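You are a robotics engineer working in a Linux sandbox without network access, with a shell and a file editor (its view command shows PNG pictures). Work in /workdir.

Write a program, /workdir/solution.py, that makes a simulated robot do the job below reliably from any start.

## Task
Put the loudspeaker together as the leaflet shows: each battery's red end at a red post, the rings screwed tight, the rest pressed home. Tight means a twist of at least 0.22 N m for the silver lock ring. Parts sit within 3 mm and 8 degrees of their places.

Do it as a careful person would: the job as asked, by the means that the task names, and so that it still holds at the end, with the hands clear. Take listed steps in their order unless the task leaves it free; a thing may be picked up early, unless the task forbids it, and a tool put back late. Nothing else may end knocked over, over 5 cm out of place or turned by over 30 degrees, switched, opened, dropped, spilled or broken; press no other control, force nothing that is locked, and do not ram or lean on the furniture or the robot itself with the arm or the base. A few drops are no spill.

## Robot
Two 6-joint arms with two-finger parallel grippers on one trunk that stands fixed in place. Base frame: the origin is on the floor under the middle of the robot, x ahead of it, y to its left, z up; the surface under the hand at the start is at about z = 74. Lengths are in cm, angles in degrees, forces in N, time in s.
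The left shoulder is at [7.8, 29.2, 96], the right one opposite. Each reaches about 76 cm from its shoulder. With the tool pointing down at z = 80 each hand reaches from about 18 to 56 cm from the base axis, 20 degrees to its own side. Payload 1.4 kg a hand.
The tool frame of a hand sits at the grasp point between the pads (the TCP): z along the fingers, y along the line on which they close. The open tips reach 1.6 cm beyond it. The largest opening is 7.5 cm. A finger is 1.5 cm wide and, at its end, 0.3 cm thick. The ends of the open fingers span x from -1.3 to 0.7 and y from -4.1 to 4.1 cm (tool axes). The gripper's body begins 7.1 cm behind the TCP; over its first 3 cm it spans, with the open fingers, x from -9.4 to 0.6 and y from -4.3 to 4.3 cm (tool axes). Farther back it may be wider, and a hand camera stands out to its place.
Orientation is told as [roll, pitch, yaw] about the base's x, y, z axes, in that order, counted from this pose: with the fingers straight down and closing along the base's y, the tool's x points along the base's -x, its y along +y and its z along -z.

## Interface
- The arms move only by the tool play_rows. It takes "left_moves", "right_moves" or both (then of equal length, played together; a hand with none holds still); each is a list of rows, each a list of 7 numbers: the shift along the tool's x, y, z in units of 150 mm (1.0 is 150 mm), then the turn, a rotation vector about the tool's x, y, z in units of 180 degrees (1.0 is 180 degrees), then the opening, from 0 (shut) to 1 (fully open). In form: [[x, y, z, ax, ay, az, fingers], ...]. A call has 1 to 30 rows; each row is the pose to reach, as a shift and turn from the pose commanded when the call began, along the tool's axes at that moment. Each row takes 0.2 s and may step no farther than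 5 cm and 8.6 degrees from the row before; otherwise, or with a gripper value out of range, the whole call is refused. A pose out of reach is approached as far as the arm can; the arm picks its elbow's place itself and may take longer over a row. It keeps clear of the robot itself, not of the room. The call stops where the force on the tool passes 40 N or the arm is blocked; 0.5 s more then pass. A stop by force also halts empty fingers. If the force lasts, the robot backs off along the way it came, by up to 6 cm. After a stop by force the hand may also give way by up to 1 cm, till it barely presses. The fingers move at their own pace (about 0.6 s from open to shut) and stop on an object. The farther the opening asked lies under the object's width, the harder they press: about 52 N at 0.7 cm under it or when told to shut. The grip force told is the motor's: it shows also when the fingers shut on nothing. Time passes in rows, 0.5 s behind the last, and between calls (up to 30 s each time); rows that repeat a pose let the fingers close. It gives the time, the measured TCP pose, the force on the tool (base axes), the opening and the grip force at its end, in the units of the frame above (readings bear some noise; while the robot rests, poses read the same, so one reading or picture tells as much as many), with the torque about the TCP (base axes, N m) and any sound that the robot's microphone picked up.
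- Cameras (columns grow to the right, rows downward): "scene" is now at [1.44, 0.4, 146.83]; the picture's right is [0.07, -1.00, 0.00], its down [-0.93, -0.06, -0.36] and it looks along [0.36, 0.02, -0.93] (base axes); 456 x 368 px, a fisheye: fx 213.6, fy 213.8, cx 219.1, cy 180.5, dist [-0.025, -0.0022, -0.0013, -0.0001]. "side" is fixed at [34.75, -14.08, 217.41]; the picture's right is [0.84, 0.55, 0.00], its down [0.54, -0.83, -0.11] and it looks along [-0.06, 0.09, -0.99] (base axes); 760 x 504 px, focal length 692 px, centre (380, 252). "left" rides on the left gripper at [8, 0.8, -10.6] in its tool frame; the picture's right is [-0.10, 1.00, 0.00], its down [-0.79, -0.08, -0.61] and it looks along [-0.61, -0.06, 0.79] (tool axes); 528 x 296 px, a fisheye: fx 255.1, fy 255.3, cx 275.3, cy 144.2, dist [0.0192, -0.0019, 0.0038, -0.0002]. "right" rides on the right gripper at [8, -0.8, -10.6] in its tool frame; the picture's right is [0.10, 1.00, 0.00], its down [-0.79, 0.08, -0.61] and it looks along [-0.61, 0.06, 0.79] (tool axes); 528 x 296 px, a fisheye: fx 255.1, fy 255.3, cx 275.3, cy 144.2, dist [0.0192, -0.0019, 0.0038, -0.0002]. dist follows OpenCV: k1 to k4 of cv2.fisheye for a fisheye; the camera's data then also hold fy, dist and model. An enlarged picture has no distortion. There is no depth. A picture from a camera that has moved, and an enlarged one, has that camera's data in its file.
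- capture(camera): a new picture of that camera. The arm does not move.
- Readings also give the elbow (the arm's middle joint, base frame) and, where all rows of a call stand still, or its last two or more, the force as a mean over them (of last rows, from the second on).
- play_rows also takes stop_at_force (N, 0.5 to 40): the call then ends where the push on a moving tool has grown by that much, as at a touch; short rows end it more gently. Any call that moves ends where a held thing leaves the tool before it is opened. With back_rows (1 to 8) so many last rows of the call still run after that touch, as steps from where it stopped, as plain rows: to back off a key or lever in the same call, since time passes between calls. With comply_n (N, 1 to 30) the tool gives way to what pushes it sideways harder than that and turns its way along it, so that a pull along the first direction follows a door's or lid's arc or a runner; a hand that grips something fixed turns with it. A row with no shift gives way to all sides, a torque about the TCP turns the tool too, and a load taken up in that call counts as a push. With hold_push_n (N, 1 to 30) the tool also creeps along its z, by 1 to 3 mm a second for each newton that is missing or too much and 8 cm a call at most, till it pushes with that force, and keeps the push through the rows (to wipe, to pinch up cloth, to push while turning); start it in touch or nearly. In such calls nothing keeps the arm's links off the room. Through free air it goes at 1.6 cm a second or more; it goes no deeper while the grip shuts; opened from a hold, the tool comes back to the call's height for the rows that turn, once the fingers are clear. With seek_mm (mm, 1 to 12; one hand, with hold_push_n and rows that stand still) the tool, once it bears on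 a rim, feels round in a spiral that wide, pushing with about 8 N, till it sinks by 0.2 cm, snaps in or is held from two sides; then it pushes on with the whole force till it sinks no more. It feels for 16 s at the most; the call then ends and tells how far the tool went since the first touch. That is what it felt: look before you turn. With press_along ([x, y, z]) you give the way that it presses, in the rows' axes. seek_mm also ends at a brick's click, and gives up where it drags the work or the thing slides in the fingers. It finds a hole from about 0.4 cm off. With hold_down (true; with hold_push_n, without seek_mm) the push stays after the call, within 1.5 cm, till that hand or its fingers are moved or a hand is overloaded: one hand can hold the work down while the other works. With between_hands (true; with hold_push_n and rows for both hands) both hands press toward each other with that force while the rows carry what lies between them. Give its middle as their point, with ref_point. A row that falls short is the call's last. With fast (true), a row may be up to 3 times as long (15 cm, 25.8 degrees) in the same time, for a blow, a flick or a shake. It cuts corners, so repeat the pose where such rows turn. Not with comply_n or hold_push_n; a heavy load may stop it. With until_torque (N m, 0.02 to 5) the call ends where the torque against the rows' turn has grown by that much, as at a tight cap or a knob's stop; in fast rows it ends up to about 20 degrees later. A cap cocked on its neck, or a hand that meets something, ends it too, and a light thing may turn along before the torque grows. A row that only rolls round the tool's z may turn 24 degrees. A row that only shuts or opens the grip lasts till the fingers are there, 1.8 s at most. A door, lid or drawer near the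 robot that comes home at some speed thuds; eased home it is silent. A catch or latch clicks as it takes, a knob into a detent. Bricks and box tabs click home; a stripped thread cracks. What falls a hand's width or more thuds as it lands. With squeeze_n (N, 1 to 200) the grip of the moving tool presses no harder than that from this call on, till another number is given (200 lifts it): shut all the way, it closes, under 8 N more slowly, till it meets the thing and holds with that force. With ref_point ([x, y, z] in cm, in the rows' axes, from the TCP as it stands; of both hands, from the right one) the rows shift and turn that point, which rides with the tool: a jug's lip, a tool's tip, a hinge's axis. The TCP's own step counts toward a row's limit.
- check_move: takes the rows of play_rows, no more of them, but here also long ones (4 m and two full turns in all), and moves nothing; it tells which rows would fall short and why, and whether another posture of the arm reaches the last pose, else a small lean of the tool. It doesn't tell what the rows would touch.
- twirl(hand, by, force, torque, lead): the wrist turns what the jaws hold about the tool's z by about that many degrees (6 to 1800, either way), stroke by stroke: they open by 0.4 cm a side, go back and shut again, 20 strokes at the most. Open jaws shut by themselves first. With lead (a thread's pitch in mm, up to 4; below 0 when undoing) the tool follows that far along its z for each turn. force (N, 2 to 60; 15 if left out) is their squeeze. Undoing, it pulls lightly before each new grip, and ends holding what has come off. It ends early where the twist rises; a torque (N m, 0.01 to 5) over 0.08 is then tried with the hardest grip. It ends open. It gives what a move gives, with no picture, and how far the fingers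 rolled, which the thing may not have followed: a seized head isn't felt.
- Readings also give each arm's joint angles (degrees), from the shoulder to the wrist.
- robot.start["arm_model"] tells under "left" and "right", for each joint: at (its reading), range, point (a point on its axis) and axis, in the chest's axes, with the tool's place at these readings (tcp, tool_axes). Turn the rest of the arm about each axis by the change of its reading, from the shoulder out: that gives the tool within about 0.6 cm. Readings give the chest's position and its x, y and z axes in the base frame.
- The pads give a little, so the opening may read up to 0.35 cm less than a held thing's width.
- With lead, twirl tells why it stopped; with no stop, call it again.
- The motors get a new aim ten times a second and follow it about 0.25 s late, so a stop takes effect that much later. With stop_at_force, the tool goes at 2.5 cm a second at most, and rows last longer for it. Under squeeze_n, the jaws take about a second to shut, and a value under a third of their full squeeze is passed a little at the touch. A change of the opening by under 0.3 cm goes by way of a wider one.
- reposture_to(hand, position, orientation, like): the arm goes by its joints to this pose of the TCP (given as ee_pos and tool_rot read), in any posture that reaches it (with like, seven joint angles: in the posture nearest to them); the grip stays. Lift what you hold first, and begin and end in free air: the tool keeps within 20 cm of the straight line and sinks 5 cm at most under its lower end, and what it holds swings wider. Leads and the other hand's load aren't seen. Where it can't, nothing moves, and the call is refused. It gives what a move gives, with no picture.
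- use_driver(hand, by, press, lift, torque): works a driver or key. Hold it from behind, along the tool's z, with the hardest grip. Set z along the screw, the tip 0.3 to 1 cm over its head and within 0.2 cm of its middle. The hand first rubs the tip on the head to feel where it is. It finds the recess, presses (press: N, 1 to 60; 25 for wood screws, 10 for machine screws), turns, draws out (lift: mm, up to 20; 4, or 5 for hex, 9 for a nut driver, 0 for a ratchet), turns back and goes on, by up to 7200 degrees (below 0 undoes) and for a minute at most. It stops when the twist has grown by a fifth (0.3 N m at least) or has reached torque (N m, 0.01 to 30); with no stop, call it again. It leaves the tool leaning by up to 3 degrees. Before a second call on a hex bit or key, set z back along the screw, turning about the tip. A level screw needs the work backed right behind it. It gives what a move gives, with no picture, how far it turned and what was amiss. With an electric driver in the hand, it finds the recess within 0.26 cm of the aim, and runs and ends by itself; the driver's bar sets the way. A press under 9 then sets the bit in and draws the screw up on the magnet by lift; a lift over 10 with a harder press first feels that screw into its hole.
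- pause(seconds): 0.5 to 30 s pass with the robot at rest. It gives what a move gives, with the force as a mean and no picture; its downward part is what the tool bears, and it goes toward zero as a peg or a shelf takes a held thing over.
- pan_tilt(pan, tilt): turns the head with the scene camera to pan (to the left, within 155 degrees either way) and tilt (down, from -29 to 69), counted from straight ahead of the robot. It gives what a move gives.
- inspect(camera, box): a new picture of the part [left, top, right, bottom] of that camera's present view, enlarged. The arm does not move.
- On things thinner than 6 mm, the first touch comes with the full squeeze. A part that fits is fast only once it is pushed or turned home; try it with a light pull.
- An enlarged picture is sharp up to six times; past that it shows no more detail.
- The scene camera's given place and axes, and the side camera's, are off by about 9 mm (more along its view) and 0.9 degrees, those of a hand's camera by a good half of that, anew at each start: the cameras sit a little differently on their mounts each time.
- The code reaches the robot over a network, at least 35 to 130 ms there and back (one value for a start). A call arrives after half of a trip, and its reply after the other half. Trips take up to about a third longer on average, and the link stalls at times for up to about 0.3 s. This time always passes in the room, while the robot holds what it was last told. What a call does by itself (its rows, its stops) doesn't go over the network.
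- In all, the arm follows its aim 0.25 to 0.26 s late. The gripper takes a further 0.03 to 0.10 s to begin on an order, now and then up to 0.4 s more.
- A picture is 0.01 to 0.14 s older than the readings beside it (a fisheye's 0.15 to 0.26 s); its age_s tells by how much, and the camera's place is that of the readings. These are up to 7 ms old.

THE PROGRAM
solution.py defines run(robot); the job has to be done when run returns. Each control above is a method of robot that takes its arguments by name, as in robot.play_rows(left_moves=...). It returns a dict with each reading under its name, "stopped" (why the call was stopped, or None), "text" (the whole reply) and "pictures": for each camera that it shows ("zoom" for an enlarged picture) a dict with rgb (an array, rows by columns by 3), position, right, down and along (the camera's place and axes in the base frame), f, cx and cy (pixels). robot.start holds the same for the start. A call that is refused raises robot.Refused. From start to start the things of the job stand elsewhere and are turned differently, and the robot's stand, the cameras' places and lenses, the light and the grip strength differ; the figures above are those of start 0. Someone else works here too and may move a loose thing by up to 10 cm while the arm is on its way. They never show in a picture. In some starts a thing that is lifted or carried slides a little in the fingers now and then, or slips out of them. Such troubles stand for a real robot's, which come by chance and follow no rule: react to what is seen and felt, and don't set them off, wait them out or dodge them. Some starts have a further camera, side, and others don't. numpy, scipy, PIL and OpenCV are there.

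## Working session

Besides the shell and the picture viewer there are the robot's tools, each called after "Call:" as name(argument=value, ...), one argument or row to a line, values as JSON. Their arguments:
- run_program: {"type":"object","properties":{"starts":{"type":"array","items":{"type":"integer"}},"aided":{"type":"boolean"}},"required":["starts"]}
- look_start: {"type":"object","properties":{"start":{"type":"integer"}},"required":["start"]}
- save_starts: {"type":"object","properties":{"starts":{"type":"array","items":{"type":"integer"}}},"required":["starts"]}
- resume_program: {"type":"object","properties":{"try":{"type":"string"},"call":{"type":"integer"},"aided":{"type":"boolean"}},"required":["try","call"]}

Start 0 reads:
t: 0.0
left_ee_pos: [27.53, 19.16, 102.32]
left_tool_rot: [0.5, -0.4, -0.6]
left_ft_force: [0.1, -0.1, -0.6]
left_moment: [0.0, -0.03, 0.02]
left_width: 7.51
left_grasp_force: 0.1
left_joint angles: [23.1, 2.5, 0.0, 92.1, 85.2, 90.6, 22.6]
left_elbow: [8.88, 28.86, 122.48]
right_ee_pos: [26.55, -6.62, 96.68]
right_tool_rot: [-0.6, -0.5, 0.8]
right_ft_force: [0.2, -1.1, 0.0]
right_moment: [-0.04, 0.0, 0.05]
right_width: 7.51
right_grasp_force: 0.1
right_joint angles: [43.6, 15.5, 0.0, 89.9, 74.7, 90.8, 42.8]
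right_elbow: [12.59, -23.81, 121.24]
chest position: [-0.0, -0.01, 96.0]
chest axes: [[1.0, 0.0, 0.0], [0.0, 1.0, 0.0], [0.0, 0.0, 1.0]]
head pan, tilt: [3.8, 68.8]
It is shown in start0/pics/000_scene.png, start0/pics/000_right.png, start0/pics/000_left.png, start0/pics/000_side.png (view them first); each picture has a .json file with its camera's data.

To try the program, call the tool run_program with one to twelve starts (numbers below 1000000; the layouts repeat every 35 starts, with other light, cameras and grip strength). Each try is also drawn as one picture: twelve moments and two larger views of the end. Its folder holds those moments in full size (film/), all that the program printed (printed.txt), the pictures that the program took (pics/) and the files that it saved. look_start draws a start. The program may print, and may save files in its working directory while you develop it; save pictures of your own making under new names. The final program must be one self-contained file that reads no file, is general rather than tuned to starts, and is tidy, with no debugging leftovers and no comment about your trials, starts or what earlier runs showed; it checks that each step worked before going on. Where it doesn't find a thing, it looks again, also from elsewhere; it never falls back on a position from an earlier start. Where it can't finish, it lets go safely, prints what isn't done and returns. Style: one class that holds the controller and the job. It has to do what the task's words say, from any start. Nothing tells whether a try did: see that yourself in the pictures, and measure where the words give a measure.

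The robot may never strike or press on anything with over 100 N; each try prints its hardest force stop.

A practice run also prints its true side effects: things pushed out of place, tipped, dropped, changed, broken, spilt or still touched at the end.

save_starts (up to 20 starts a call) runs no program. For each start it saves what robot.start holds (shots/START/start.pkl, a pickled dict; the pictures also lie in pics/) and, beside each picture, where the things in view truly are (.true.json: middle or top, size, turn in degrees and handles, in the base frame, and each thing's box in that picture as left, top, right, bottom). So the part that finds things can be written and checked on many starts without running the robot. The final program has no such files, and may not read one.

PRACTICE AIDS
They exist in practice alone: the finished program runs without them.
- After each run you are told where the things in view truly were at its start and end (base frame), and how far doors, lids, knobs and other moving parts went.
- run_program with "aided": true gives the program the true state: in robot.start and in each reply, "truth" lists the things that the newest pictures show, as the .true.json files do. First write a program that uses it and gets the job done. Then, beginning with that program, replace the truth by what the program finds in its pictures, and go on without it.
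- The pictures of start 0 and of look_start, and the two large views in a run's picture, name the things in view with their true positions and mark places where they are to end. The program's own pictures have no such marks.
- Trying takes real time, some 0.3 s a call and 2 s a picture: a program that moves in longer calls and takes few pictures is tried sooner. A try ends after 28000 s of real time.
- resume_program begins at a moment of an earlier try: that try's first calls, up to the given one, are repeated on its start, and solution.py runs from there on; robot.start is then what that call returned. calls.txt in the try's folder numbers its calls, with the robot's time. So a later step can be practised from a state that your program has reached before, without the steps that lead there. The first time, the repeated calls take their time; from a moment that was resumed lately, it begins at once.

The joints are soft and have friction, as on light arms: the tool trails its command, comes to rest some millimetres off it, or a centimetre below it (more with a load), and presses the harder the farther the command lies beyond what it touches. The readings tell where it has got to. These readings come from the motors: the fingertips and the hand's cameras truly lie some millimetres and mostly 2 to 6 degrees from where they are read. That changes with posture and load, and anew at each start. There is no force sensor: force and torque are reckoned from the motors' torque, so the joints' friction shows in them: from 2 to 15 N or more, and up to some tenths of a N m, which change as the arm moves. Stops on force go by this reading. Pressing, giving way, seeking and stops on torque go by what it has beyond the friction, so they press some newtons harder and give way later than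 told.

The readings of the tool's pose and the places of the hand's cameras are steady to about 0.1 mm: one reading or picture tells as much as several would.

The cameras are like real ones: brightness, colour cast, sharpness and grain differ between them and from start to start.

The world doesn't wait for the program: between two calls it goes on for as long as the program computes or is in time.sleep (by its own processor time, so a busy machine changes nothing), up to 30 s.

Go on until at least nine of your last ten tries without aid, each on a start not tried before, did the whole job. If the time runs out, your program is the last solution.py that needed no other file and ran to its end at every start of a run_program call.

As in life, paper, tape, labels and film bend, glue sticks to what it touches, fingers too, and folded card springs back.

```bash
cd /workdir; ls -laR . | head -50; for f in start0/pics/*.json; do echo $f; cat $f; echo; done; nproc; free -g
```

```text
.:
total 16
drwxr-xr-x  4 agent agent 4096 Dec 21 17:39 .
drwxr-xr-x 22 root  root  4096 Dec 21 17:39 ..
drwxr-xr-x  2 agent agent 4096 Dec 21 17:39 pics
drwxr-xr-x  3 agent agent 4096 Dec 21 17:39 start0

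./pics:
total 8
drwxr-xr-x 2 agent agent 4096 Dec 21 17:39 .
drwxr-xr-x 4 agent agent 4096 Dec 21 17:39 ..

./start0:
total 12
drwxr-xr-x 3 agent agent 4096 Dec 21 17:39 .
drwxr-xr-x 4 agent agent 4096 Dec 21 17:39 ..
drwxr-xr-x 2 agent agent 4096 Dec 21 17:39 pics

./start0/pics:
total 1256
drwxr-xr-x 2 agent agent   4096 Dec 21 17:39 .
drwxr-xr-x 3 agent agent   4096 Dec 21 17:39 ..
-rw-r--r-- 1 agent agent    270 Jan  1  1970 000_left.json
-rw-r--r-- 1 agent agent 242015 Jan  1  1970 000_left.png
-rw-r--r-- 1 agent agent    270 Jan  1  1970 000_right.json
-rw-r--r-- 1 agent agent 230005 Jan  1  1970 000_right.png
-rw-r--r-- 1 agent agent    269 Jan  1  1970 000_scene.json
-rw-r--r-- 1 agent agent 234915 Jan  1  1970 000_scene.png
-rw-r--r-- 1 agent agent    196 Jan  1  1970 000_side.json
-rw-r--r-- 1 agent agent 543551 Jan  1  1970 000_side.png
start0/pics/000_left.json
{"position": [19.41, 19.99, 112.96], "right": [0.109, 0.994, 0.0095], "down": [0.781, -0.0916, 0.6177], "along": [0.6149, -0.0599, -0.7863], "f": 255.1, "cx": 275.3, "cy": 144.2, "fy": 255.3, "dist": [0.0192, -0.0019, 0.0038, -0.0002], "model": "fisheye", "age_s": 0.23}
start0/pics/000_right.json
{"position": [18.58, -7.43, 107.2], "right": [-0.1104, 0.9938, -0.012], "down": [0.78, 0.0942, 0.6186], "along": [0.6159, 0.0589, -0.7856], "f": 255.1, "cx": 275.3, "cy": 144.2, "fy": 255.3, "dist": [0.0192, -0.0019, 0.0038, -0.0002], "model": "fisheye", "age_s": 0.205}
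start0/pics/000_scene.json
{"position": [1.44, 0.4, 146.83], "right": [0.0671, -0.9977, 0.0], "down": [-0.9299, -0.0625, -0.3624], "along": [0.3615, 0.0243, -0.932], "f": 213.6, "cx": 219.1, "cy": 180.5, "fy": 213.8, "dist": [-0.025, -0.0022, -0.0013, -0.0001], "model": "fisheye", "age_s": 0.21}
start0/pics/000_side.json
{"position": [34.75, -14.08, 217.41], "right": [0.8371, 0.5471, 0.0], "down": [0.5439, -0.8321, -0.1085], "along": [-0.0594, 0.0908, -0.9941], "f": 692.4, "cx": 380.0, "cy": 252.0, "age_s": 0.071}
2
               total        used        free      shared  buff/cache   available
Mem:               3           0           3           0           0           3
Swap:              0           0           0
```

View /workdir/start0/pics/000_scene.png

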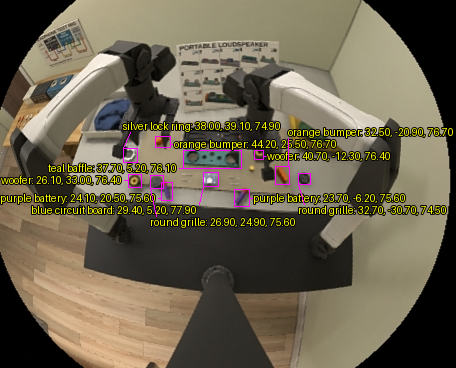

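View /workdir/start0/pics/000_right.png

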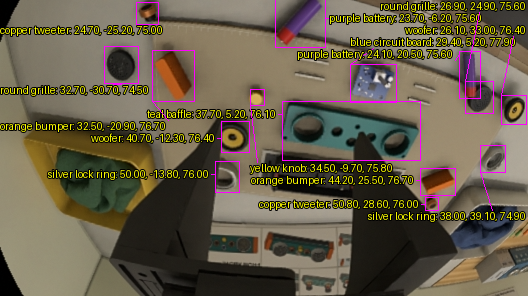

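View /workdir/start0/pics/000_left.png

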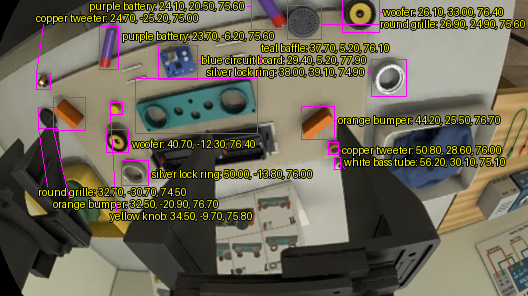

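View /workdir/start0/pics/000_side.png

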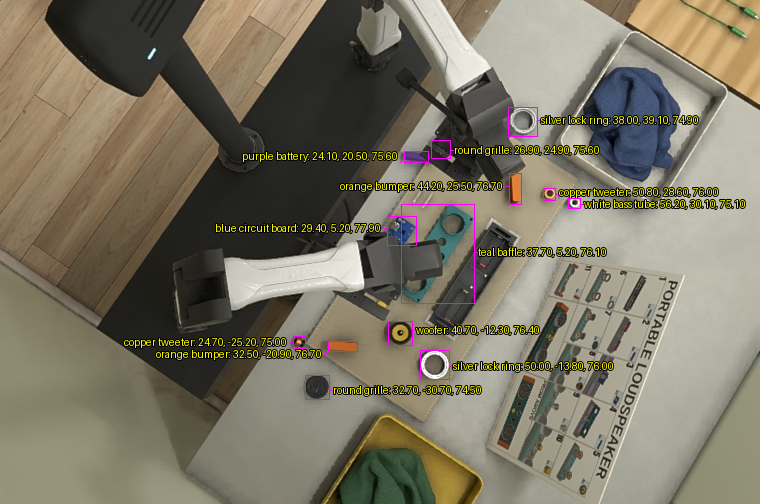

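Call:
save_starts(
  starts=[0,1,2,3,4,5,6,7,8,9,10,11,12,13,14,15,16,17,18,19],
)

```text
shots/0: start.pkl, pics/000_scene.true.json, pics/000_right.true.json, pics/000_left.true.json, pics/000_side.true.json
shots/1: start.pkl, pics/000_scene.true.json, pics/000_right.true.json, pics/000_left.true.json, pics/000_side.true.json
shots/2: start.pkl, pics/000_scene.true.json, pics/000_right.true.json, pics/000_left.true.json, pics/000_side.true.json
shots/3: start.pkl, pics/000_scene.true.json, pics/000_right.true.json, pics/000_left.true.json, pics/000_side.true.json
shots/4: start.pkl, pics/000_scene.true.json, pics/000_right.true.json, pics/000_left.true.json, pics/000_side.true.json
shots/5: start.pkl, pics/000_scene.true.json, pics/000_right.true.json, pics/000_left.true.json, pics/000_side.true.json
shots/6: start.pkl, pics/000_scene.true.json, pics/000_right.true.json, pics/000_left.true.json, pics/000_side.true.json
shots/7: start.pkl, pics/000_scene.true.json, pics/000_right.true.json, pics/000_left.true.json, pics/000_side.true.json
shots/8: start.pkl, pics/000_scene.true.json, pics/000_right.true.json, pics/000_left.true.json, pics/000_side.true.json
shots/9: start.pkl, pics/000_scene.true.json, pics/000_right.true.json, pics/000_left.true.json, pics/000_side.true.json
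shots/10: start.pkl, pics/000_scene.true.json, pics/000_right.true.json, pics/000_left.true.json, pics/000_side.true.json
shots/11: start.pkl, pics/000_scene.true.json, pics/000_right.true.json, pics/000_left.true.json, pics/000_side.true.json
shots/12: start.pkl, pics/000_scene.true.json, pics/000_right.true.json, pics/000_left.true.json, pics/000_side.true.json
shots/13: start.pkl, pics/000_scene.true.json, pics/000_right.true.json, pics/000_left.true.json, pics/000_side.true.json
shots/14: start.pkl, pics/000_scene.true.json, pics/000_right.true.json, pics/000_left.true.json, pics/000_side.true.json
shots/15: start.pkl, pics/000_scene.true.json, pics/000_right.true.json, pics/000_left.true.json, pics/000_side.true.json
shots/16: start.pkl, pics/000_scene.true.json, pics/000_right.true.json, pics/000_left.true.json, pics/000_side.true.json
shots/17: start.pkl, pics/000_scene.true.json, pics/000_right.true.json, pics/000_left.true.json, pics/000_side.true.json
shots/18: start.pkl, pics/000_scene.true.json, pics/000_right.true.json, pics/000_left.true.json, pics/000_side.true.json
shots/19: start.pkl, pics/000_scene.true.json, pics/000_right.true.json, pics/000_left.true.json, pics/000_side.true.json
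```

Call:
look_start(
  start=1,
)

```text
t: 0.0
left_ee_pos: [31.84, 10.34, 96.76]
left_tool_rot: [0.3, -0.2, -0.5]
left_ft_force: [0.3, -0.1, -0.8]
left_moment: [0.01, 0.01, -0.03]
left_width: 7.49
left_grasp_force: 0.0
left_joint angles: [33.2, 19.6, 0.0, 84.3, 76.1, 90.4, 32.7]
left_elbow: [15.05, 23.74, 121.06]
right_ee_pos: [29.23, -15.83, 102.87]
right_tool_rot: [0.5, 0.4, 0.4]
right_ft_force: [0.9, 0.1, -0.8]
right_moment: [0.01, 0.01, 0.03]
right_width: 7.5
right_grasp_force: 0.1
right_joint angles: [26.9, 9.5, 0.0, 83.3, 87.3, 89.4, 26.5]
right_elbow: [11.57, -26.98, 122.13]
chest position: [-0.01, 0.01, 95.99]
chest axes: [[1.0, 0.0, 0.0], [0.0, 1.0, 0.0], [0.0, 0.0, 1.0]]
head pan, tilt: [10.0, 38.5]
pictures: runs/002_start1/pics/000_scene.png, runs/002_start1/pics/000_right.png, runs/002_start1/pics/000_left.png, runs/002_start1/pics/000_side.png
```

```bash
cd /workdir; python3 -c "
import pickle,json
s=pickle.load(open('shots/0/start.pkl','rb'))
for k,v in s.items():
    if k=='pictures':
        for c,p in v.items(): print(c,{a:(b.shape if a=='rgb' else b) for a,b in p.items()})
    else: print(k,':',v)
"; cat shots/0/pics/000_side.true.json; echo; cat shots/0/pics/000_right.true.json; ls shots/0/pics; python3 --version; pip list 2>/dev/null
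```

```text
stopped : None
text : t: 0.0
left_ee_pos: [27.53, 19.16, 102.32]
left_tool_rot: [0.5, -0.4, -0.6]
left_ft_force: [0.1, -0.1, -0.6]
left_moment: [0.0, -0.03, 0.02]
left_width: 7.51
left_grasp_force: 0.1
left_joint angles: [23.1, 2.5, 0.0, 92.1, 85.2, 90.6, 22.6]
left_elbow: [8.88, 28.86, 122.48]
right_ee_pos: [26.55, -6.62, 96.68]
right_tool_rot: [-0.6, -0.5, 0.8]
right_ft_force: [0.2, -1.1, 0.0]
right_moment: [-0.04, 0.0, 0.05]
right_width: 7.51
right_grasp_force: 0.1
right_joint angles: [43.6, 15.5, 0.0, 89.9, 74.7, 90.8, 42.8]
right_elbow: [12.59, -23.81, 121.24]
chest position: [-0.0, -0.01, 96.0]
chest axes: [[1.0, 0.0, 0.0], [0.0, 1.0, 0.0], [0.0, 0.0, 1.0]]
head pan, tilt: [3.8, 68.8]
t : 0.0
left_ee_pos : [27.53, 19.16, 102.32]
left_tool_rot : [0.5, -0.4, -0.6]
left_ft_force : [0.1, -0.1, -0.6]
left_moment : [0.0, -0.03, 0.02]
left_width : 7.51
left_grasp_force : 0.1
left_joint angles : [23.1, 2.5, 0.0, 92.1, 85.2, 90.6, 22.6]
left_elbow : [8.88, 28.86, 122.48]
right_ee_pos : [26.55, -6.62, 96.68]
right_tool_rot : [-0.6, -0.5, 0.8]
right_ft_force : [0.2, -1.1, 0.0]
right_moment : [-0.04, 0.0, 0.05]
right_width : 7.51
right_grasp_force : 0.1
right_joint angles : [43.6, 15.5, 0.0, 89.9, 74.7, 90.8, 42.8]
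right_elbow : [12.59, -23.81, 121.24]
chest position : [-0.0, -0.01, 96.0]
chest axes : [[1.0, 0.0, 0.0], [0.0, 1.0, 0.0], [0.0, 0.0, 1.0]]
head pan, tilt : [3.8, 68.8]
scene {'position': array([  1.44,   0.4 , 146.83]), 'right': array([ 0.0671, -0.9977,  0.    ]), 'down': array([-0.9299, -0.0625, -0.3624]), 'along': array([ 0.3615,  0.0243, -0.932 ]), 'f': 213.6, 'cx': 219.1, 'cy': 180.5, 'fy': 213.8, 'dist': array([-0.025 , -0.0022, -0.0013, -0.0001]), 'model': 'fisheye', 'age_s': 0.21, 'rgb': (368, 456, 3)}
right {'position': array([ 18.58,  -7.43, 107.2 ]), 'right': array([-0.1104,  0.9938, -0.012 ]), 'down': array([0.78  , 0.0942, 0.6186]), 'along': array([ 0.6159,  0.0589, -0.7856]), 'f': 255.1, 'cx': 275.3, 'cy': 144.2, 'fy': 255.3, 'dist': array([ 0.0192, -0.0019,  0.0038, -0.0002]), 'model': 'fisheye', 'age_s': 0.205, 'rgb': (296, 528, 3)}
left {'position': array([ 19.41,  19.99, 112.96]), 'right': array([0.109 , 0.994 , 0.0095]), 'down': array([ 0.781 , -0.0916,  0.6177]), 'along': array([ 0.6149, -0.0599, -0.7863]), 'f': 255.1, 'cx': 275.3, 'cy': 144.2, 'fy': 255.3, 'dist': array([ 0.0192, -0.0019,  0.0038, -0.0002]), 'model': 'fisheye', 'age_s': 0.23, 'rgb': (296, 528, 3)}
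side {'position': array([ 34.75, -14.08, 217.41]), 'right': array([0.8371, 0.5471, 0.    ]), 'down': array([ 0.5439, -0.8321, -0.1085]), 'along': array([-0.0594,  0.0908, -0.9941]), 'f': 692.4, 'cx': 380.0, 'cy': 252.0, 'age_s': 0.071, 'rgb': (504, 760, 3)}
arm_model : {'left': {'at': [23.14, 2.49, 0.0, 92.12, 85.18, 90.64, 22.57], 'range': [[-148.0, 173.0], [-88.0, 118.0], [0.0, 0.0], [2.0, 175.0], [-88.0, 88.0], [2.0, 178.0], [-118.0, 118.0]], 'point': [[6.0, 30.0, -4.09], [7.84, 29.21, 0.0], [7.84, 29.21, 0.0], [8.89, 28.76, 26.37], [31.79, 18.97, 30.38], [35.45, 17.41, 23.0], [31.85, 19.0, 19.45]], 'axis': [[0.0, 0.0, -1.0], [0.393, 0.9195, 0.0], [0.0, 0.0, 0.0], [0.393, 0.9195, 0.0], [0.393, 0.9195, 0.0], [0.9195, -0.393, 0.0036], [-0.0077, -0.0088, 0.9999]], 'slides': [False, False, False, False, False, False, False], 'tcp': [27.55, 19.16, 6.32], 'tool_axes': [[-0.9999, 0.01, -0.0076], [0.01, 0.9999, 0.0089], [0.0077, 0.0088, -0.9999]]}, 'right': {'at': [43.62, 15.47, 0.0, 89.85, 74.72, 90.81, 42.78], 'range': [[-148.0, 173.0], [-88.0, 118.0], [0.0, 0.0], [2.0, 175.0], [-88.0, 88.0], [2.0, 178.0], [-118.0, 118.0]], 'point': [[6.0, -30.0, -4.09], [7.45, -28.62, 0.0], [7.45, -28.62, 0.0], [12.54, -23.76, 25.44], [30.8, -6.37, 24.76], [33.66, -3.65, 17.35], [30.83, -6.41, 13.83]], 'axis': [[0.0, 0.0, 1.0], [-0.6898, 0.724, 0.0], [0.0, 0.0, 0.0], [-0.6898, 0.724, 0.0], [-0.6898, 0.724, 0.0], [-0.724, -0.6898, 0.0007], [0.0092, -0.0108, -0.9999]], 'slides': [False, False, False, False, False, False, False], 'tcp': [26.55, -6.62, 0.69], 'tool_axes': [[-0.9999, -0.0147, -0.0091], [-0.0146, 0.9998, -0.0109], [0.0092, -0.0108, -0.9999]]}}
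{"time_s": 0.0, "things": [{"name": "blue circuit board", "centre": [29.4, 5.2, 77.9], "size": [5.0, 4.4, 4.0], "yaw": -90.0, "tilt": 0, "foot_top_z": [75.9, 79.9], "box": [387, 216, 416, 245]}, {"name": "woofer", "centre": [26.1, 33.0, 76.4], "size": [4.7, 4.7, 2.6], "yaw": 120.0, "tilt": 0, "foot_top_z": [75.1, 77.7]}, {"name": "woofer", "centre": [40.7, -12.3, 76.4], "size": [4.7, 4.7, 2.6], "yaw": -90.0, "tilt": 0, "foot_top_z": [75.1, 77.7], "box": [388, 321, 412, 345]}, {"name": "purple battery", "centre": [24.1, 20.5, 75.6], "size": [6.5, 1.8, 1.8], "yaw": 24.0, "tilt": 158, "foot_top_z": [73.8, 77.5], "box": [404, 151, 428, 162]}, {"name": "purple battery", "centre": [23.7, -6.2, 75.6], "size": [6.5, 1.8, 1.8], "yaw": -32.0, "tilt": 16, "foot_top_z": [73.9, 77.2]}, {"name": "teal baffle", "centre": [37.7, 5.2, 76.1], "size": [21.0, 6.0, 2.0], "yaw": -90.0, "tilt": 0, "foot_top_z": [75.1, 77.1], "box": [401, 204, 474, 303]}, {"name": "silver lock ring", "centre": [38.0, 39.1, 74.9], "size": [5.6, 5.6, 1.9], "yaw": 52.0, "tilt": 0, "foot_top_z": [74.0, 75.9], "box": [508, 107, 537, 136]}, {"name": "round grille", "centre": [26.9, 24.9, 75.6], "size": [4.7, 4.7, 1.0], "yaw": -71.0, "tilt": 0, "foot_top_z": [75.1, 76.1], "box": [431, 140, 450, 158]}, {"name": "copper tweeter", "centre": [50.8, 28.6, 76.0], "size": [2.3, 2.3, 1.9], "yaw": -28.0, "tilt": 0, "foot_top_z": [75.1, 77.0], "box": [543, 188, 555, 200]}, {"name": "orange bumper", "centre": [44.2, 25.5, 76.7], "size": [1.6, 5.8, 3.2], "yaw": 35.0, "tilt": 0, "foot_top_z": [75.1, 78.3], "box": [509, 173, 521, 204]}, {"name": "silver lock ring", "centre": [50.0, -13.8, 76.0], "size": [5.6, 5.6, 1.9], "yaw": -109.0, "tilt": 0, "foot_top_z": [75.1, 77.0], "box": [420, 350, 449, 379]}, {"name": "round grille", "centre":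 [32.7, -30.7, 74.5], "size": [4.7, 4.7, 1.0], "yaw": -115.0, "tilt": 0, "foot_top_z": [74.0, 75.0], "box": [305, 375, 329, 399]}, {"name": "copper tweeter", "centre": [24.7, -25.2, 75.0], "size": [2.3, 2.3, 1.9], "yaw": 134.0, "tilt": 67, "foot_top_z": [73.2, 76.8], "box": [293, 336, 305, 348]}, {"name": "orange bumper", "centre": [32.5, -20.9, 76.7], "size": [1.6, 5.8, 3.2], "yaw": 120.0, "tilt": 0, "foot_top_z": [75.1, 78.3], "box": [328, 341, 357, 351]}, {"name": "white bass tube", "centre": [56.2, 30.1, 75.1], "size": [2.0, 2.0, 2.2], "yaw": 127.0, "tilt": 0, "foot_top_z": [74.0, 76.2], "box": [568, 198, 580, 208]}, {"name": "yellow knob", "centre": [34.5, -9.7, 75.8], "size": [1.8, 1.8, 1.5], "yaw": 74.0, "tilt": 0, "foot_top_z": [75.1, 76.6]}]}
{"time_s": 0.0, "things": [{"name": "blue circuit board", "centre": [29.4, 5.2, 77.9], "size": [5.0, 4.4, 4.0], "yaw": -90.0, "tilt": 0, "foot_top_z": [75.9, 79.9], "box": [350, 64, 396, 102]}, {"name": "woofer", "centre": [26.1, 33.0, 76.4], "size": [4.7, 4.7, 2.6], "yaw": 120.0, "tilt": 0, "foot_top_z": [75.1, 77.7], "box": [501, 95, 526, 124]}, {"name": "woofer", "centre": [40.7, -12.3, 76.4], "size": [4.7, 4.7, 2.6], "yaw": -90.0, "tilt": 0, "foot_top_z": [75.1, 77.7], "box": [221, 121, 249, 152]}, {"name": "purple battery", "centre": [24.1, 20.5, 75.6], "size": [6.5, 1.8, 1.8], "yaw": 24.0, "tilt": 158, "foot_top_z": [73.8, 77.5], "box": [459, 51, 480, 98]}, {"name": "purple battery", "centre": [23.7, -6.2, 75.6], "size": [6.5, 1.8, 1.8], "yaw": -32.0, "tilt": 16, "foot_top_z": [73.9, 77.2], "box": [275, -4, 325, 47]}, {"name": "teal baffle", "centre": [37.7, 5.2, 76.1], "size": [21.0, 6.0, 2.0], "yaw": -90.0, "tilt": 0, "foot_top_z": [75.1, 77.1], "box": [282, 101, 420, 160]}, {"name": "silver lock ring", "centre": [38.0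, 39.1, 74.9], "size": [5.6, 5.6, 1.9], "yaw": 52.0, "tilt": 0, "foot_top_z": [74.0, 75.9], "box": [480, 145, 505, 172]}, {"name": "round grille", "centre": [26.9, 24.9, 75.6], "size": [4.7, 4.7, 1.0], "yaw": -71.0, "tilt": 0, "foot_top_z": [75.1, 76.1], "box": [465, 81, 493, 113]}, {"name": "copper tweeter", "centre": [50.8, 28.6, 76.0], "size": [2.3, 2.3, 1.9], "yaw": -28.0, "tilt": 0, "foot_top_z": [75.1, 77.0], "box": [425, 197, 438, 210]}, {"name": "orange bumper", "centre": [44.2, 25.5, 76.7], "size": [1.6, 5.8, 3.2], "yaw": 35.0, "tilt": 0, "foot_top_z": [75.1, 78.3], "box": [420, 168, 455, 195]}, {"name": "silver lock ring", "centre": [50.0, -13.8, 76.0], "size": [5.6, 5.6, 1.9], "yaw": -109.0, "tilt": 0, "foot_top_z": [75.1, 77.0], "box": [215, 161, 239, 192]}, {"name": "round grille", "centre": [32.7, -30.7, 74.5], "size": [4.7, 4.7, 1.0], "yaw": -115.0, "tilt": 0, "foot_top_z": [74.0, 75.0], "box": [104, 46, 138, 83]}, {"name": "copper tweeter", "centre": [24.7, -25.2, 75.0], "size": [2.3, 2.3, 1.9], "yaw": 134.0, "tilt": 67, "foot_top_z": [73.2, 76.8], "box": [136, 2, 158, 24]}, {"name": "orange bumper", "centre": [32.5, -20.9, 76.7], "size": [1.6, 5.8, 3.2], "yaw": 120.0, "tilt": 0, "foot_top_z": [75.1, 78.3], "box": [152, 50, 194, 101]}, {"name": "white bass tube", "centre": [56.2, 30.1, 75.1], "size": [2.0, 2.0, 2.2], "yaw": 127.0, "tilt": 0, "foot_top_z": [74.0, 76.2]}, {"name": "yellow knob", "centre": [34.5, -9.7, 75.8], "size": [1.8, 1.8, 1.5], "yaw": 74.0, "tilt": 0, "foot_top_z": [75.1, 76.6], "box": [250, 89, 264, 105]}]}000_left.json
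000_left.png
000_left.true.json
000_right.json
000_right.png
000_right.true.json
000_scene.json
000_scene.png
000_scene.true.json
000_side.json
000_side.png
000_side.true.json
Python 3.13.15
```

View /workdir/runs/002_start1/pics/000_scene.png

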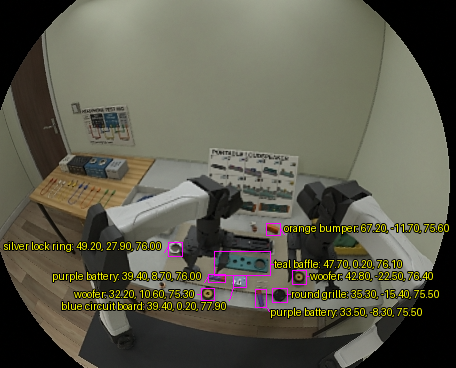

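View /workdir/runs/002_start1/pics/000_side.png

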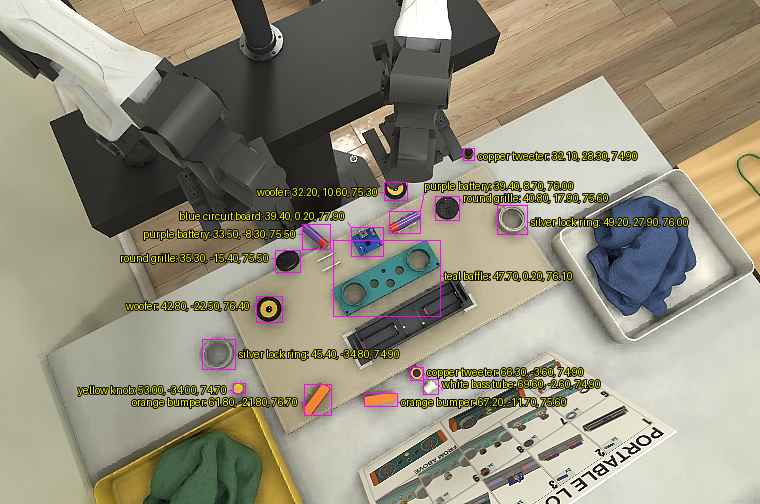

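```bash
cd /workdir; cat > solution.py <<'EOF'
import numpy as np
def run(robot):
    print([m for m in dir(robot) if not m.startswith('_')])
    r = robot.inspect(camera='side', box=[480, 250, 700, 504]); print(r['text']); print({k:v for k,v in r['pictures']['zoom'].items() if k!='rgb'}, r['pictures']['zoom']['rgb'].shape)
    r = robot.inspect(camera='side', box=[400, 200, 530, 340]); print(r['pictures']['zoom']['rgb'].shape)
    r = robot.inspect(camera='scene', box=[170, 35, 290, 115]); print(r['pictures']['zoom']['rgb'].shape)
    print(r.keys())
    print(robot.start.get('truth'))
    r = robot.inspect(camera='right', box=[270, 50, 440, 200]); print(r['pictures']['zoom']['rgb'].shape)
    print({k:v for k,v in r['pictures']['zoom'].items() if k!='rgb'})
    r = robot.inspect(camera='left', box=[130, 40, 290, 180]); print(r['pictures']['zoom']['rgb'].shape)
    r = robot.capture(camera='left'); print(r['text'])
EOF
```

```text
(no output)
```

Call:
run_program(
  starts=[0],
  aided=true,
)

```text
start 0: the program ran to its end; ended at 1 s after 6 calls; force stops 0; side effects: none; picture: runs/003_start0/film.png
truly, at the start (base frame, cm): blue circuit board middle [29.4, 5.2, 77.9], turned -90.0 degrees; woofer middle [26.1, 33.0, 76.4], turned 120.0 degrees; woofer middle [40.7, -12.3, 76.4], turned -90.0 degrees; purple battery middle [24.1, 20.5, 75.6], turned 24.0 degrees; purple battery middle [23.7, -6.2, 75.6], turned -32.0 degrees; teal baffle middle [37.7, 5.2, 76.1], turned -90.0 degrees; silver lock ring middle [38.0, 39.1, 74.9], turned 52.0 degrees; round grille middle [26.9, 24.9, 75.6], turned -71.0 degrees; copper tweeter middle [50.8, 28.6, 76.0], turned -28.0 degrees; orange bumper middle [44.2, 25.5, 76.7], turned 35.0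 degrees; silver lock ring middle [50.0, -13.8, 76.0], turned -109.0 degrees; round grille middle [32.7, -30.7, 74.5], turned -115.0 degrees; copper tweeter middle [24.7, -25.2, 75.0], turned 134.0 degrees; orange bumper middle [32.5, -20.9, 76.7], turned 120.0 degrees; white bass tube middle [56.2, 30.1, 75.1], turned 127.0 degrees; yellow knob middle [34.5, -9.7, 75.8], turned 74.0 degrees
truly, at the end (base frame, cm): blue circuit board middle [29.4, 5.2, 77.9], turned -90.0 degrees; woofer middle [26.1, 33.0, 76.4], turned 120.0 degrees; woofer middle [40.7, -12.3, 76.4], turned -90.0 degrees; purple battery middle [24.1, 20.5, 75.6], turned 24.0 degrees; purple battery middle [23.7, -6.2, 75.6], turned -32.0 degrees; teal baffle middle [37.7, 5.2, 76.1], turned -90.0 degrees; silver lock ring middle [38.0, 39.1, 74.9], turned 52.0 degrees; round grille middle [26.9, 24.9, 75.6], turned -71.0 degrees; copper tweeter middle [50.8, 28.6, 76.0], turned -28.0 degrees; orange bumper middle [44.2, 25.5, 76.7], turned 35.0 degrees; silver lock ring middle [50.0, -13.8, 76.0], turned -109.0 degrees; round grille middle [32.7, -30.7, 74.5], turned -115.0 degrees; copper tweeter middle [24.7, -25.2, 75.0], turned 134.0 degrees; orange bumper middle [32.5, -20.9, 76.7], turned 120.0 degrees; white bass tube middle [56.2, 30.1, 75.1], turned 127.0 degrees; yellow knob middle [34.5, -9.7, 75.8], turned 74.0 degrees
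 '3.01 times; it has an f, cx and cy of its own', 'truth', 'pictures'])
[{'name': 'blue circuit board', 'centre': [29.4, 5.2, 77.9], 'size': [5.0, 4.4, 4.0], 'yaw': -90.0, 'tilt': 0, 'foot_top_z': [75.9, 79.9]}, {'name': 'woofer', 'centre': [26.1, 33.0, 76.4], 'size': [4.7, 4.7, 2.6], 'yaw': 120.0, 'tilt': 0, 'foot_top_z': [75.1, 77.7]}, {'name': 'woofer', 'centre': [40.7, -12.3, 76.4], 'size': [4.7, 4.7, 2.6], 'yaw': -90.0, 'tilt': 0, 'foot_top_z': [75.1, 77.7]}, {'name': 'purple battery', 'centre': [24.1, 20.5, 75.6], 'size': [6.5, 1.8, 1.8], 'yaw': 24.0, 'tilt': 158, 'foot_top_z': [73.8, 77.5]}, {'name': 'purple battery', 'centre': [23.7, -6.2, 75.6], 'size': [6.5, 1.8, 1.8], 'yaw': -32.0, 'tilt': 16, 'foot_top_z': [73.9, 77.2]}, {'name': 'teal baffle', 'centre': [37.7, 5.2, 76.1], 'size': [21.0, 6.0, 2.0], 'yaw': -90.0, 'tilt': 0, 'foot_top_z': [75.1, 77.1]}, {'name': 'silver lock ring', 'centre': [38.0, 39.1, 74.9], 'size': [5.6, 5.6, 1.9], 'yaw': 52.0, 'tilt': 0, 'foot_top_z': [74.0, 75.9]}, {'name': 'round grille', 'centre': [26.9, 24.9, 75.6], 'size': [4.7, 4.7, 1.0], 'yaw': -71.0, 'tilt': 0, 'foot_top_z': [75.1, 76.1]}, {'name': 'copper tweeter', 'centre': [50.8, 28.6, 76.0], 'size': [2.3, 2.3, 1.9], 'yaw': -28.0, 'tilt': 0, 'foot_top_z': [75.1, 77.0]}, {'name': 'orange bumper', 'centre': [44.2, 25.5, 76.7], 'size': [1.6, 5.8, 3.2], 'yaw': 35.0, 'tilt': 0, 'foot_top_z': [75.1, 78.3]}, {'name': 'silver lock ring', 'centre': [50.0, -13.8, 76.0], 'size': [5.6, 5.6, 1.9], 'yaw': -109.0, 'tilt': 0, 'foot_top_z': [75.1, 77.0]}, {'name': 'round grille', 'centre': [32.7, -30.7, 74.5], 'size': [4.7, 4.7, 1.0], 'yaw': -115.0, 'tilt': 0, 'foot_top_z': [74.0, 75.0]}, {'name': 'copper tweeter', 'centre': [24.7, -25.2, 75.0], 'size': [2.3, 2.3, 1.9], 'yaw': 134.0, 'tilt': 67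, 'foot_top_z': [73.2, 76.8]}, {'name': 'orange bumper', 'centre': [32.5, -20.9, 76.7], 'size': [1.6, 5.8, 3.2], 'yaw': 120.0, 'tilt': 0, 'foot_top_z': [75.1, 78.3]}, {'name': 'white bass tube', 'centre': [56.2, 30.1, 75.1], 'size': [2.0, 2.0, 2.2], 'yaw': 127.0, 'tilt': 0, 'foot_top_z': [74.0, 76.2]}, {'name': 'yellow knob', 'centre': [34.5, -9.7, 75.8], 'size': [1.8, 1.8, 1.5], 'yaw': 74.0, 'tilt': 0, 'foot_top_z': [75.1, 76.6]}]
(528, 528, 3)
{'position': array([ 18.57,  -7.42, 107.2 ]), 'right': array([-0.1111,  0.9938, -0.0121]), 'down': array([0.7798, 0.0947, 0.6189]), 'along': array([ 0.6161,  0.0593, -0.7854]), 'f': 653.3, 'cx': 13.9, 'cy': 326.7, 'age_s': 0.209}
(528, 528, 3)
taken
```

```bash
cd /workdir; ls -R runs/003_start0; cat runs/003_start0/printed.txt | cut -c1-1200 | head -40; cat runs/003_start0/calls.txt
```

```text
runs/003_start0:
calls.txt
film
film.png
pics
printed.txt
solution.py

runs/003_start0/film:
00_0s.png
01_0s.png
02_0s.png
03_0s.png
04_0s.png
05_0s.png
06_1s.png
07_1s.png
08_1s.png
09_1s.png
10_1s.png
11_1s.png

runs/003_start0/pics:
000_left.json
000_left.png
000_right.json
000_right.png
000_scene.json
000_scene.png
000_side.json
000_side.png
001_zoom.json
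001_zoom.png
002_zoom.json
002_zoom.png
003_zoom.json
003_zoom.png
004_zoom.json
004_zoom.png
005_zoom.json
005_zoom.png
006_left.json
006_left.png
['Refused', 'start']
1.98 times; it has an f, cx and cy of its own
{'position': array([ 34.75, -14.08, 217.41]), 'right': array([0.8371, 0.5471, 0.    ]), 'down': array([ 0.5439, -0.8321, -0.1085]), 'along': array([-0.0594,  0.0908, -0.9941]), 'f': 1373.8, 'cx': 6.0, 'cy': 4.0, 'age_s': 0.094} (504, 760, 3)
(504, 760, 3)
(456, 456, 3)
dict_keys(['stopped', 'text', '3.01 times; it has an f, cx and cy of its own', 'truth', 'pictures'])
[{'name': 'blue circuit board', 'centre': [29.4, 5.2, 77.9], 'size': [5.0, 4.4, 4.0], 'yaw': -90.0, 'tilt': 0, 'foot_top_z': [75.9, 79.9]}, {'name': 'woofer', 'centre': [26.1, 33.0, 76.4], 'size': [4.7, 4.7, 2.6], 'yaw': 120.0, 'tilt': 0, 'foot_top_z': [75.1, 77.7]}, {'name': 'woofer', 'centre': [40.7, -12.3, 76.4], 'size': [4.7, 4.7, 2.6], 'yaw': -90.0, 'tilt': 0, 'foot_top_z': [75.1, 77.7]}, {'name': 'purple battery', 'centre': [24.1, 20.5, 75.6], 'size': [6.5, 1.8, 1.8], 'yaw': 24.0, 'tilt': 158, 'foot_top_z': [73.8, 77.5]}, {'name': 'purple battery', 'centre': [23.7, -6.2, 75.6], 'size': [6.5, 1.8, 1.8], 'yaw': -32.0, 'tilt': 16, 'foot_top_z': [73.9, 77.2]}, {'name': 'teal baffle', 'centre': [37.7, 5.2, 76.1], 'size': [21.0, 6.0, 2.0], 'yaw': -90.0, 'tilt': 0, 'foot_top_z': [75.1, 77.1]}, {'name': 'silver lock ring', 'centre': [38.0, 39.1, 74.9], 'size': [5.6, 5.6, 1.9], 'yaw': 52.0, 'tilt': 0, 'foot_top_z': [74.0, 75.9]}, {'name': 'round grille', 'centre': [26.9, 24.9, 75.6], 'size': [4.7, 4.7, 1.0], 'yaw': -71.0, 'tilt': 0, 'foot_top_z': [75.1, 76.1]}, {'name': 'copper tweeter', 'centre': [50.8, 28.6, 76.0], 'size': [2.3, 2.3, 1.9], 'yaw': -28.0, 'tilt': 0, 'foot_top_z': [75.
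(528, 528, 3)
{'position': array([ 18.57,  -7.42, 107.2 ]), 'right': array([-0.1111,  0.9938, -0.0121]), 'down': array([0.7798, 0.0947, 0.6189]), 'along': array([ 0.6161,  0.0593, -0.7854]), 'f': 653.3, 'cx': 13.9, 'cy': 326.7, 'age_s': 0.209}
(528, 528, 3)
taken
1 0.1 s inspect
2 0.2 s inspect
3 0.3 s inspect
4 0.4 s inspect
5 0.5 s inspect
6 0.6 s capture
```

View /workdir/runs/003_start0/film.png

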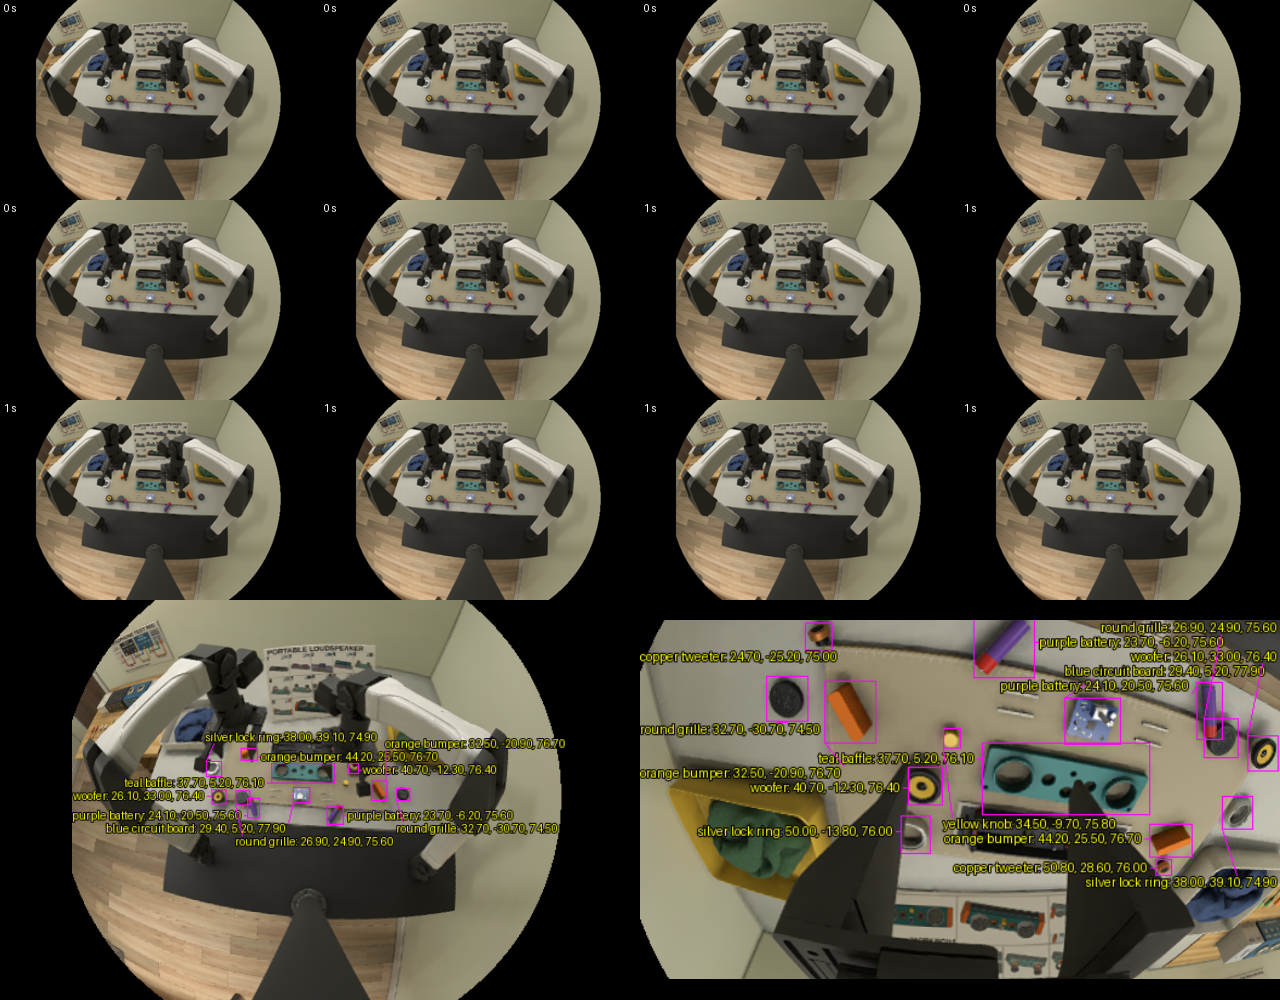

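View /workdir/runs/003_start0/pics/001_zoom.png

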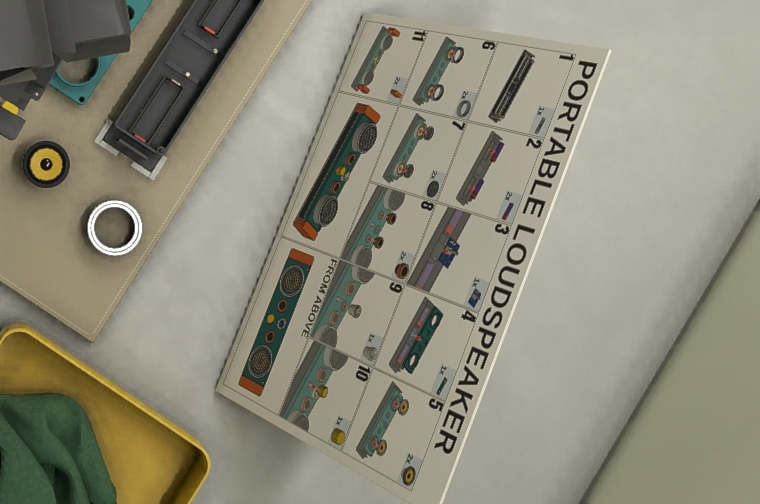

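View /workdir/runs/003_start0/pics/002_zoom.png

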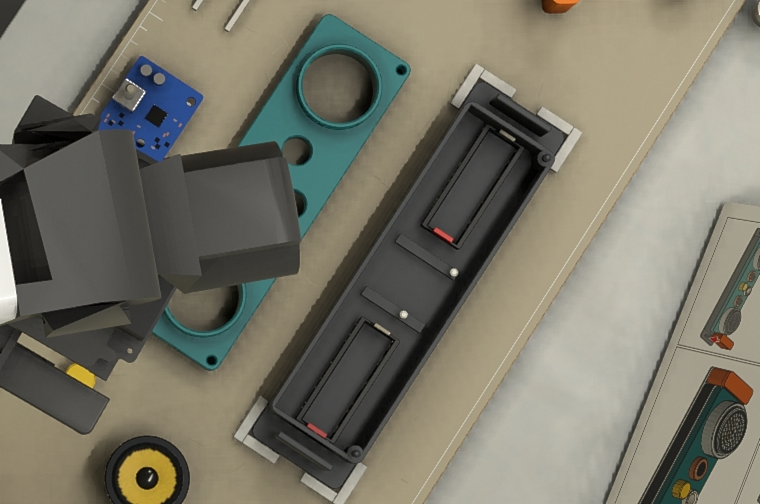

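View /workdir/runs/003_start0/pics/003_zoom.png

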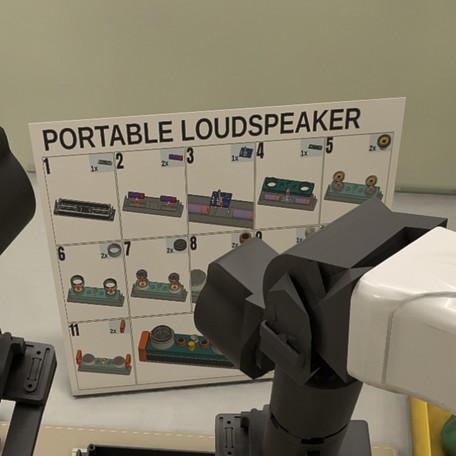

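View /workdir/runs/003_start0/pics/005_zoom.png

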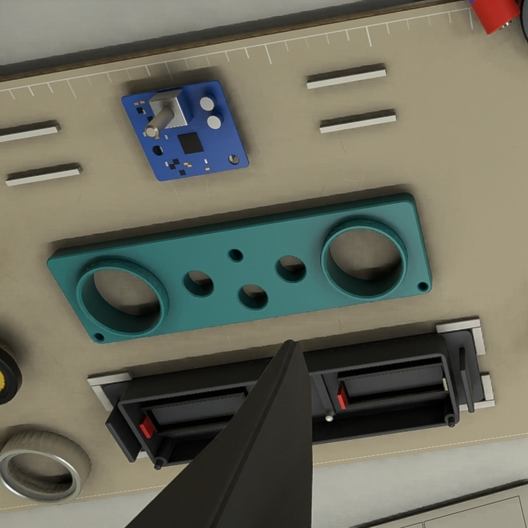

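```bash
cd /workdir; cat > solution.py <<'EOF'
import numpy as np, time, cv2
from scipy.spatial.transform import Rotation as Rot
R0=np.diag([-1.,1,-1])
def rmat(rpy): return Rot.from_euler('xyz',rpy,degrees=True).as_matrix()@R0
class C:
    def __init__(s,robot):
        s.robot=robot; s.r=dict(robot.start); s.g={'left':1,'right':1}
    def pose(s,h): return np.array(s.r[h+'_ee_pos']), rmat(s.r[h+'_tool_rot'])
    def move(s,h,p,R,**kw):
        p0,Rr=s.pose(h)
        d=Rr.T@(np.array(p)-p0); w=Rot.from_matrix(Rr.T@R).as_rotvec(degrees=True)
        n=int(max(np.linalg.norm(d)/3,np.linalg.norm(w)/7))+1
        rows=[list(d*k/n/15)+list(w*k/n/180)+[s.g[h]] for k in range(1,n+1)]
        r=s.robot.play_rows(**{h+'_moves':rows},**kw); s.r.update(r); return r
def run(robot):
    c=C(robot)
    r=c.move('left',[25,40,105],rmat([0,0,0])); print(r['text'], r.keys())
    r=c.move('right',[25,-40,105],rmat([0,0,0])); print(r['text'])
    r=robot.pan_tilt(pan=3.8,tilt=45); print(r['text'], r['pictures'].keys())
    robot.capture(camera='scene')
    robot.inspect(camera='scene', box=[165, 120, 290, 225])
    robot.inspect(camera='scene', box=[170, 130, 230, 190])
    robot.inspect(camera='scene', box=[220, 130, 280, 190])
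    robot.inspect(camera='scene', box=[170, 165, 230, 225])
    robot.inspect(camera='scene', box=[220, 165, 280, 225])
    robot.inspect(camera='side', box=[380, 200, 530, 340])
    robot.inspect(camera='side', box=[370, 190, 480, 274])
    robot.inspect(camera='side', box=[410, 260, 520, 344])
    r=c.move('right',[38,0,105],rmat([0,-35,0])); print(r['text'])
    robot.capture(camera='right')
EOF
```

```text
(no output)
```

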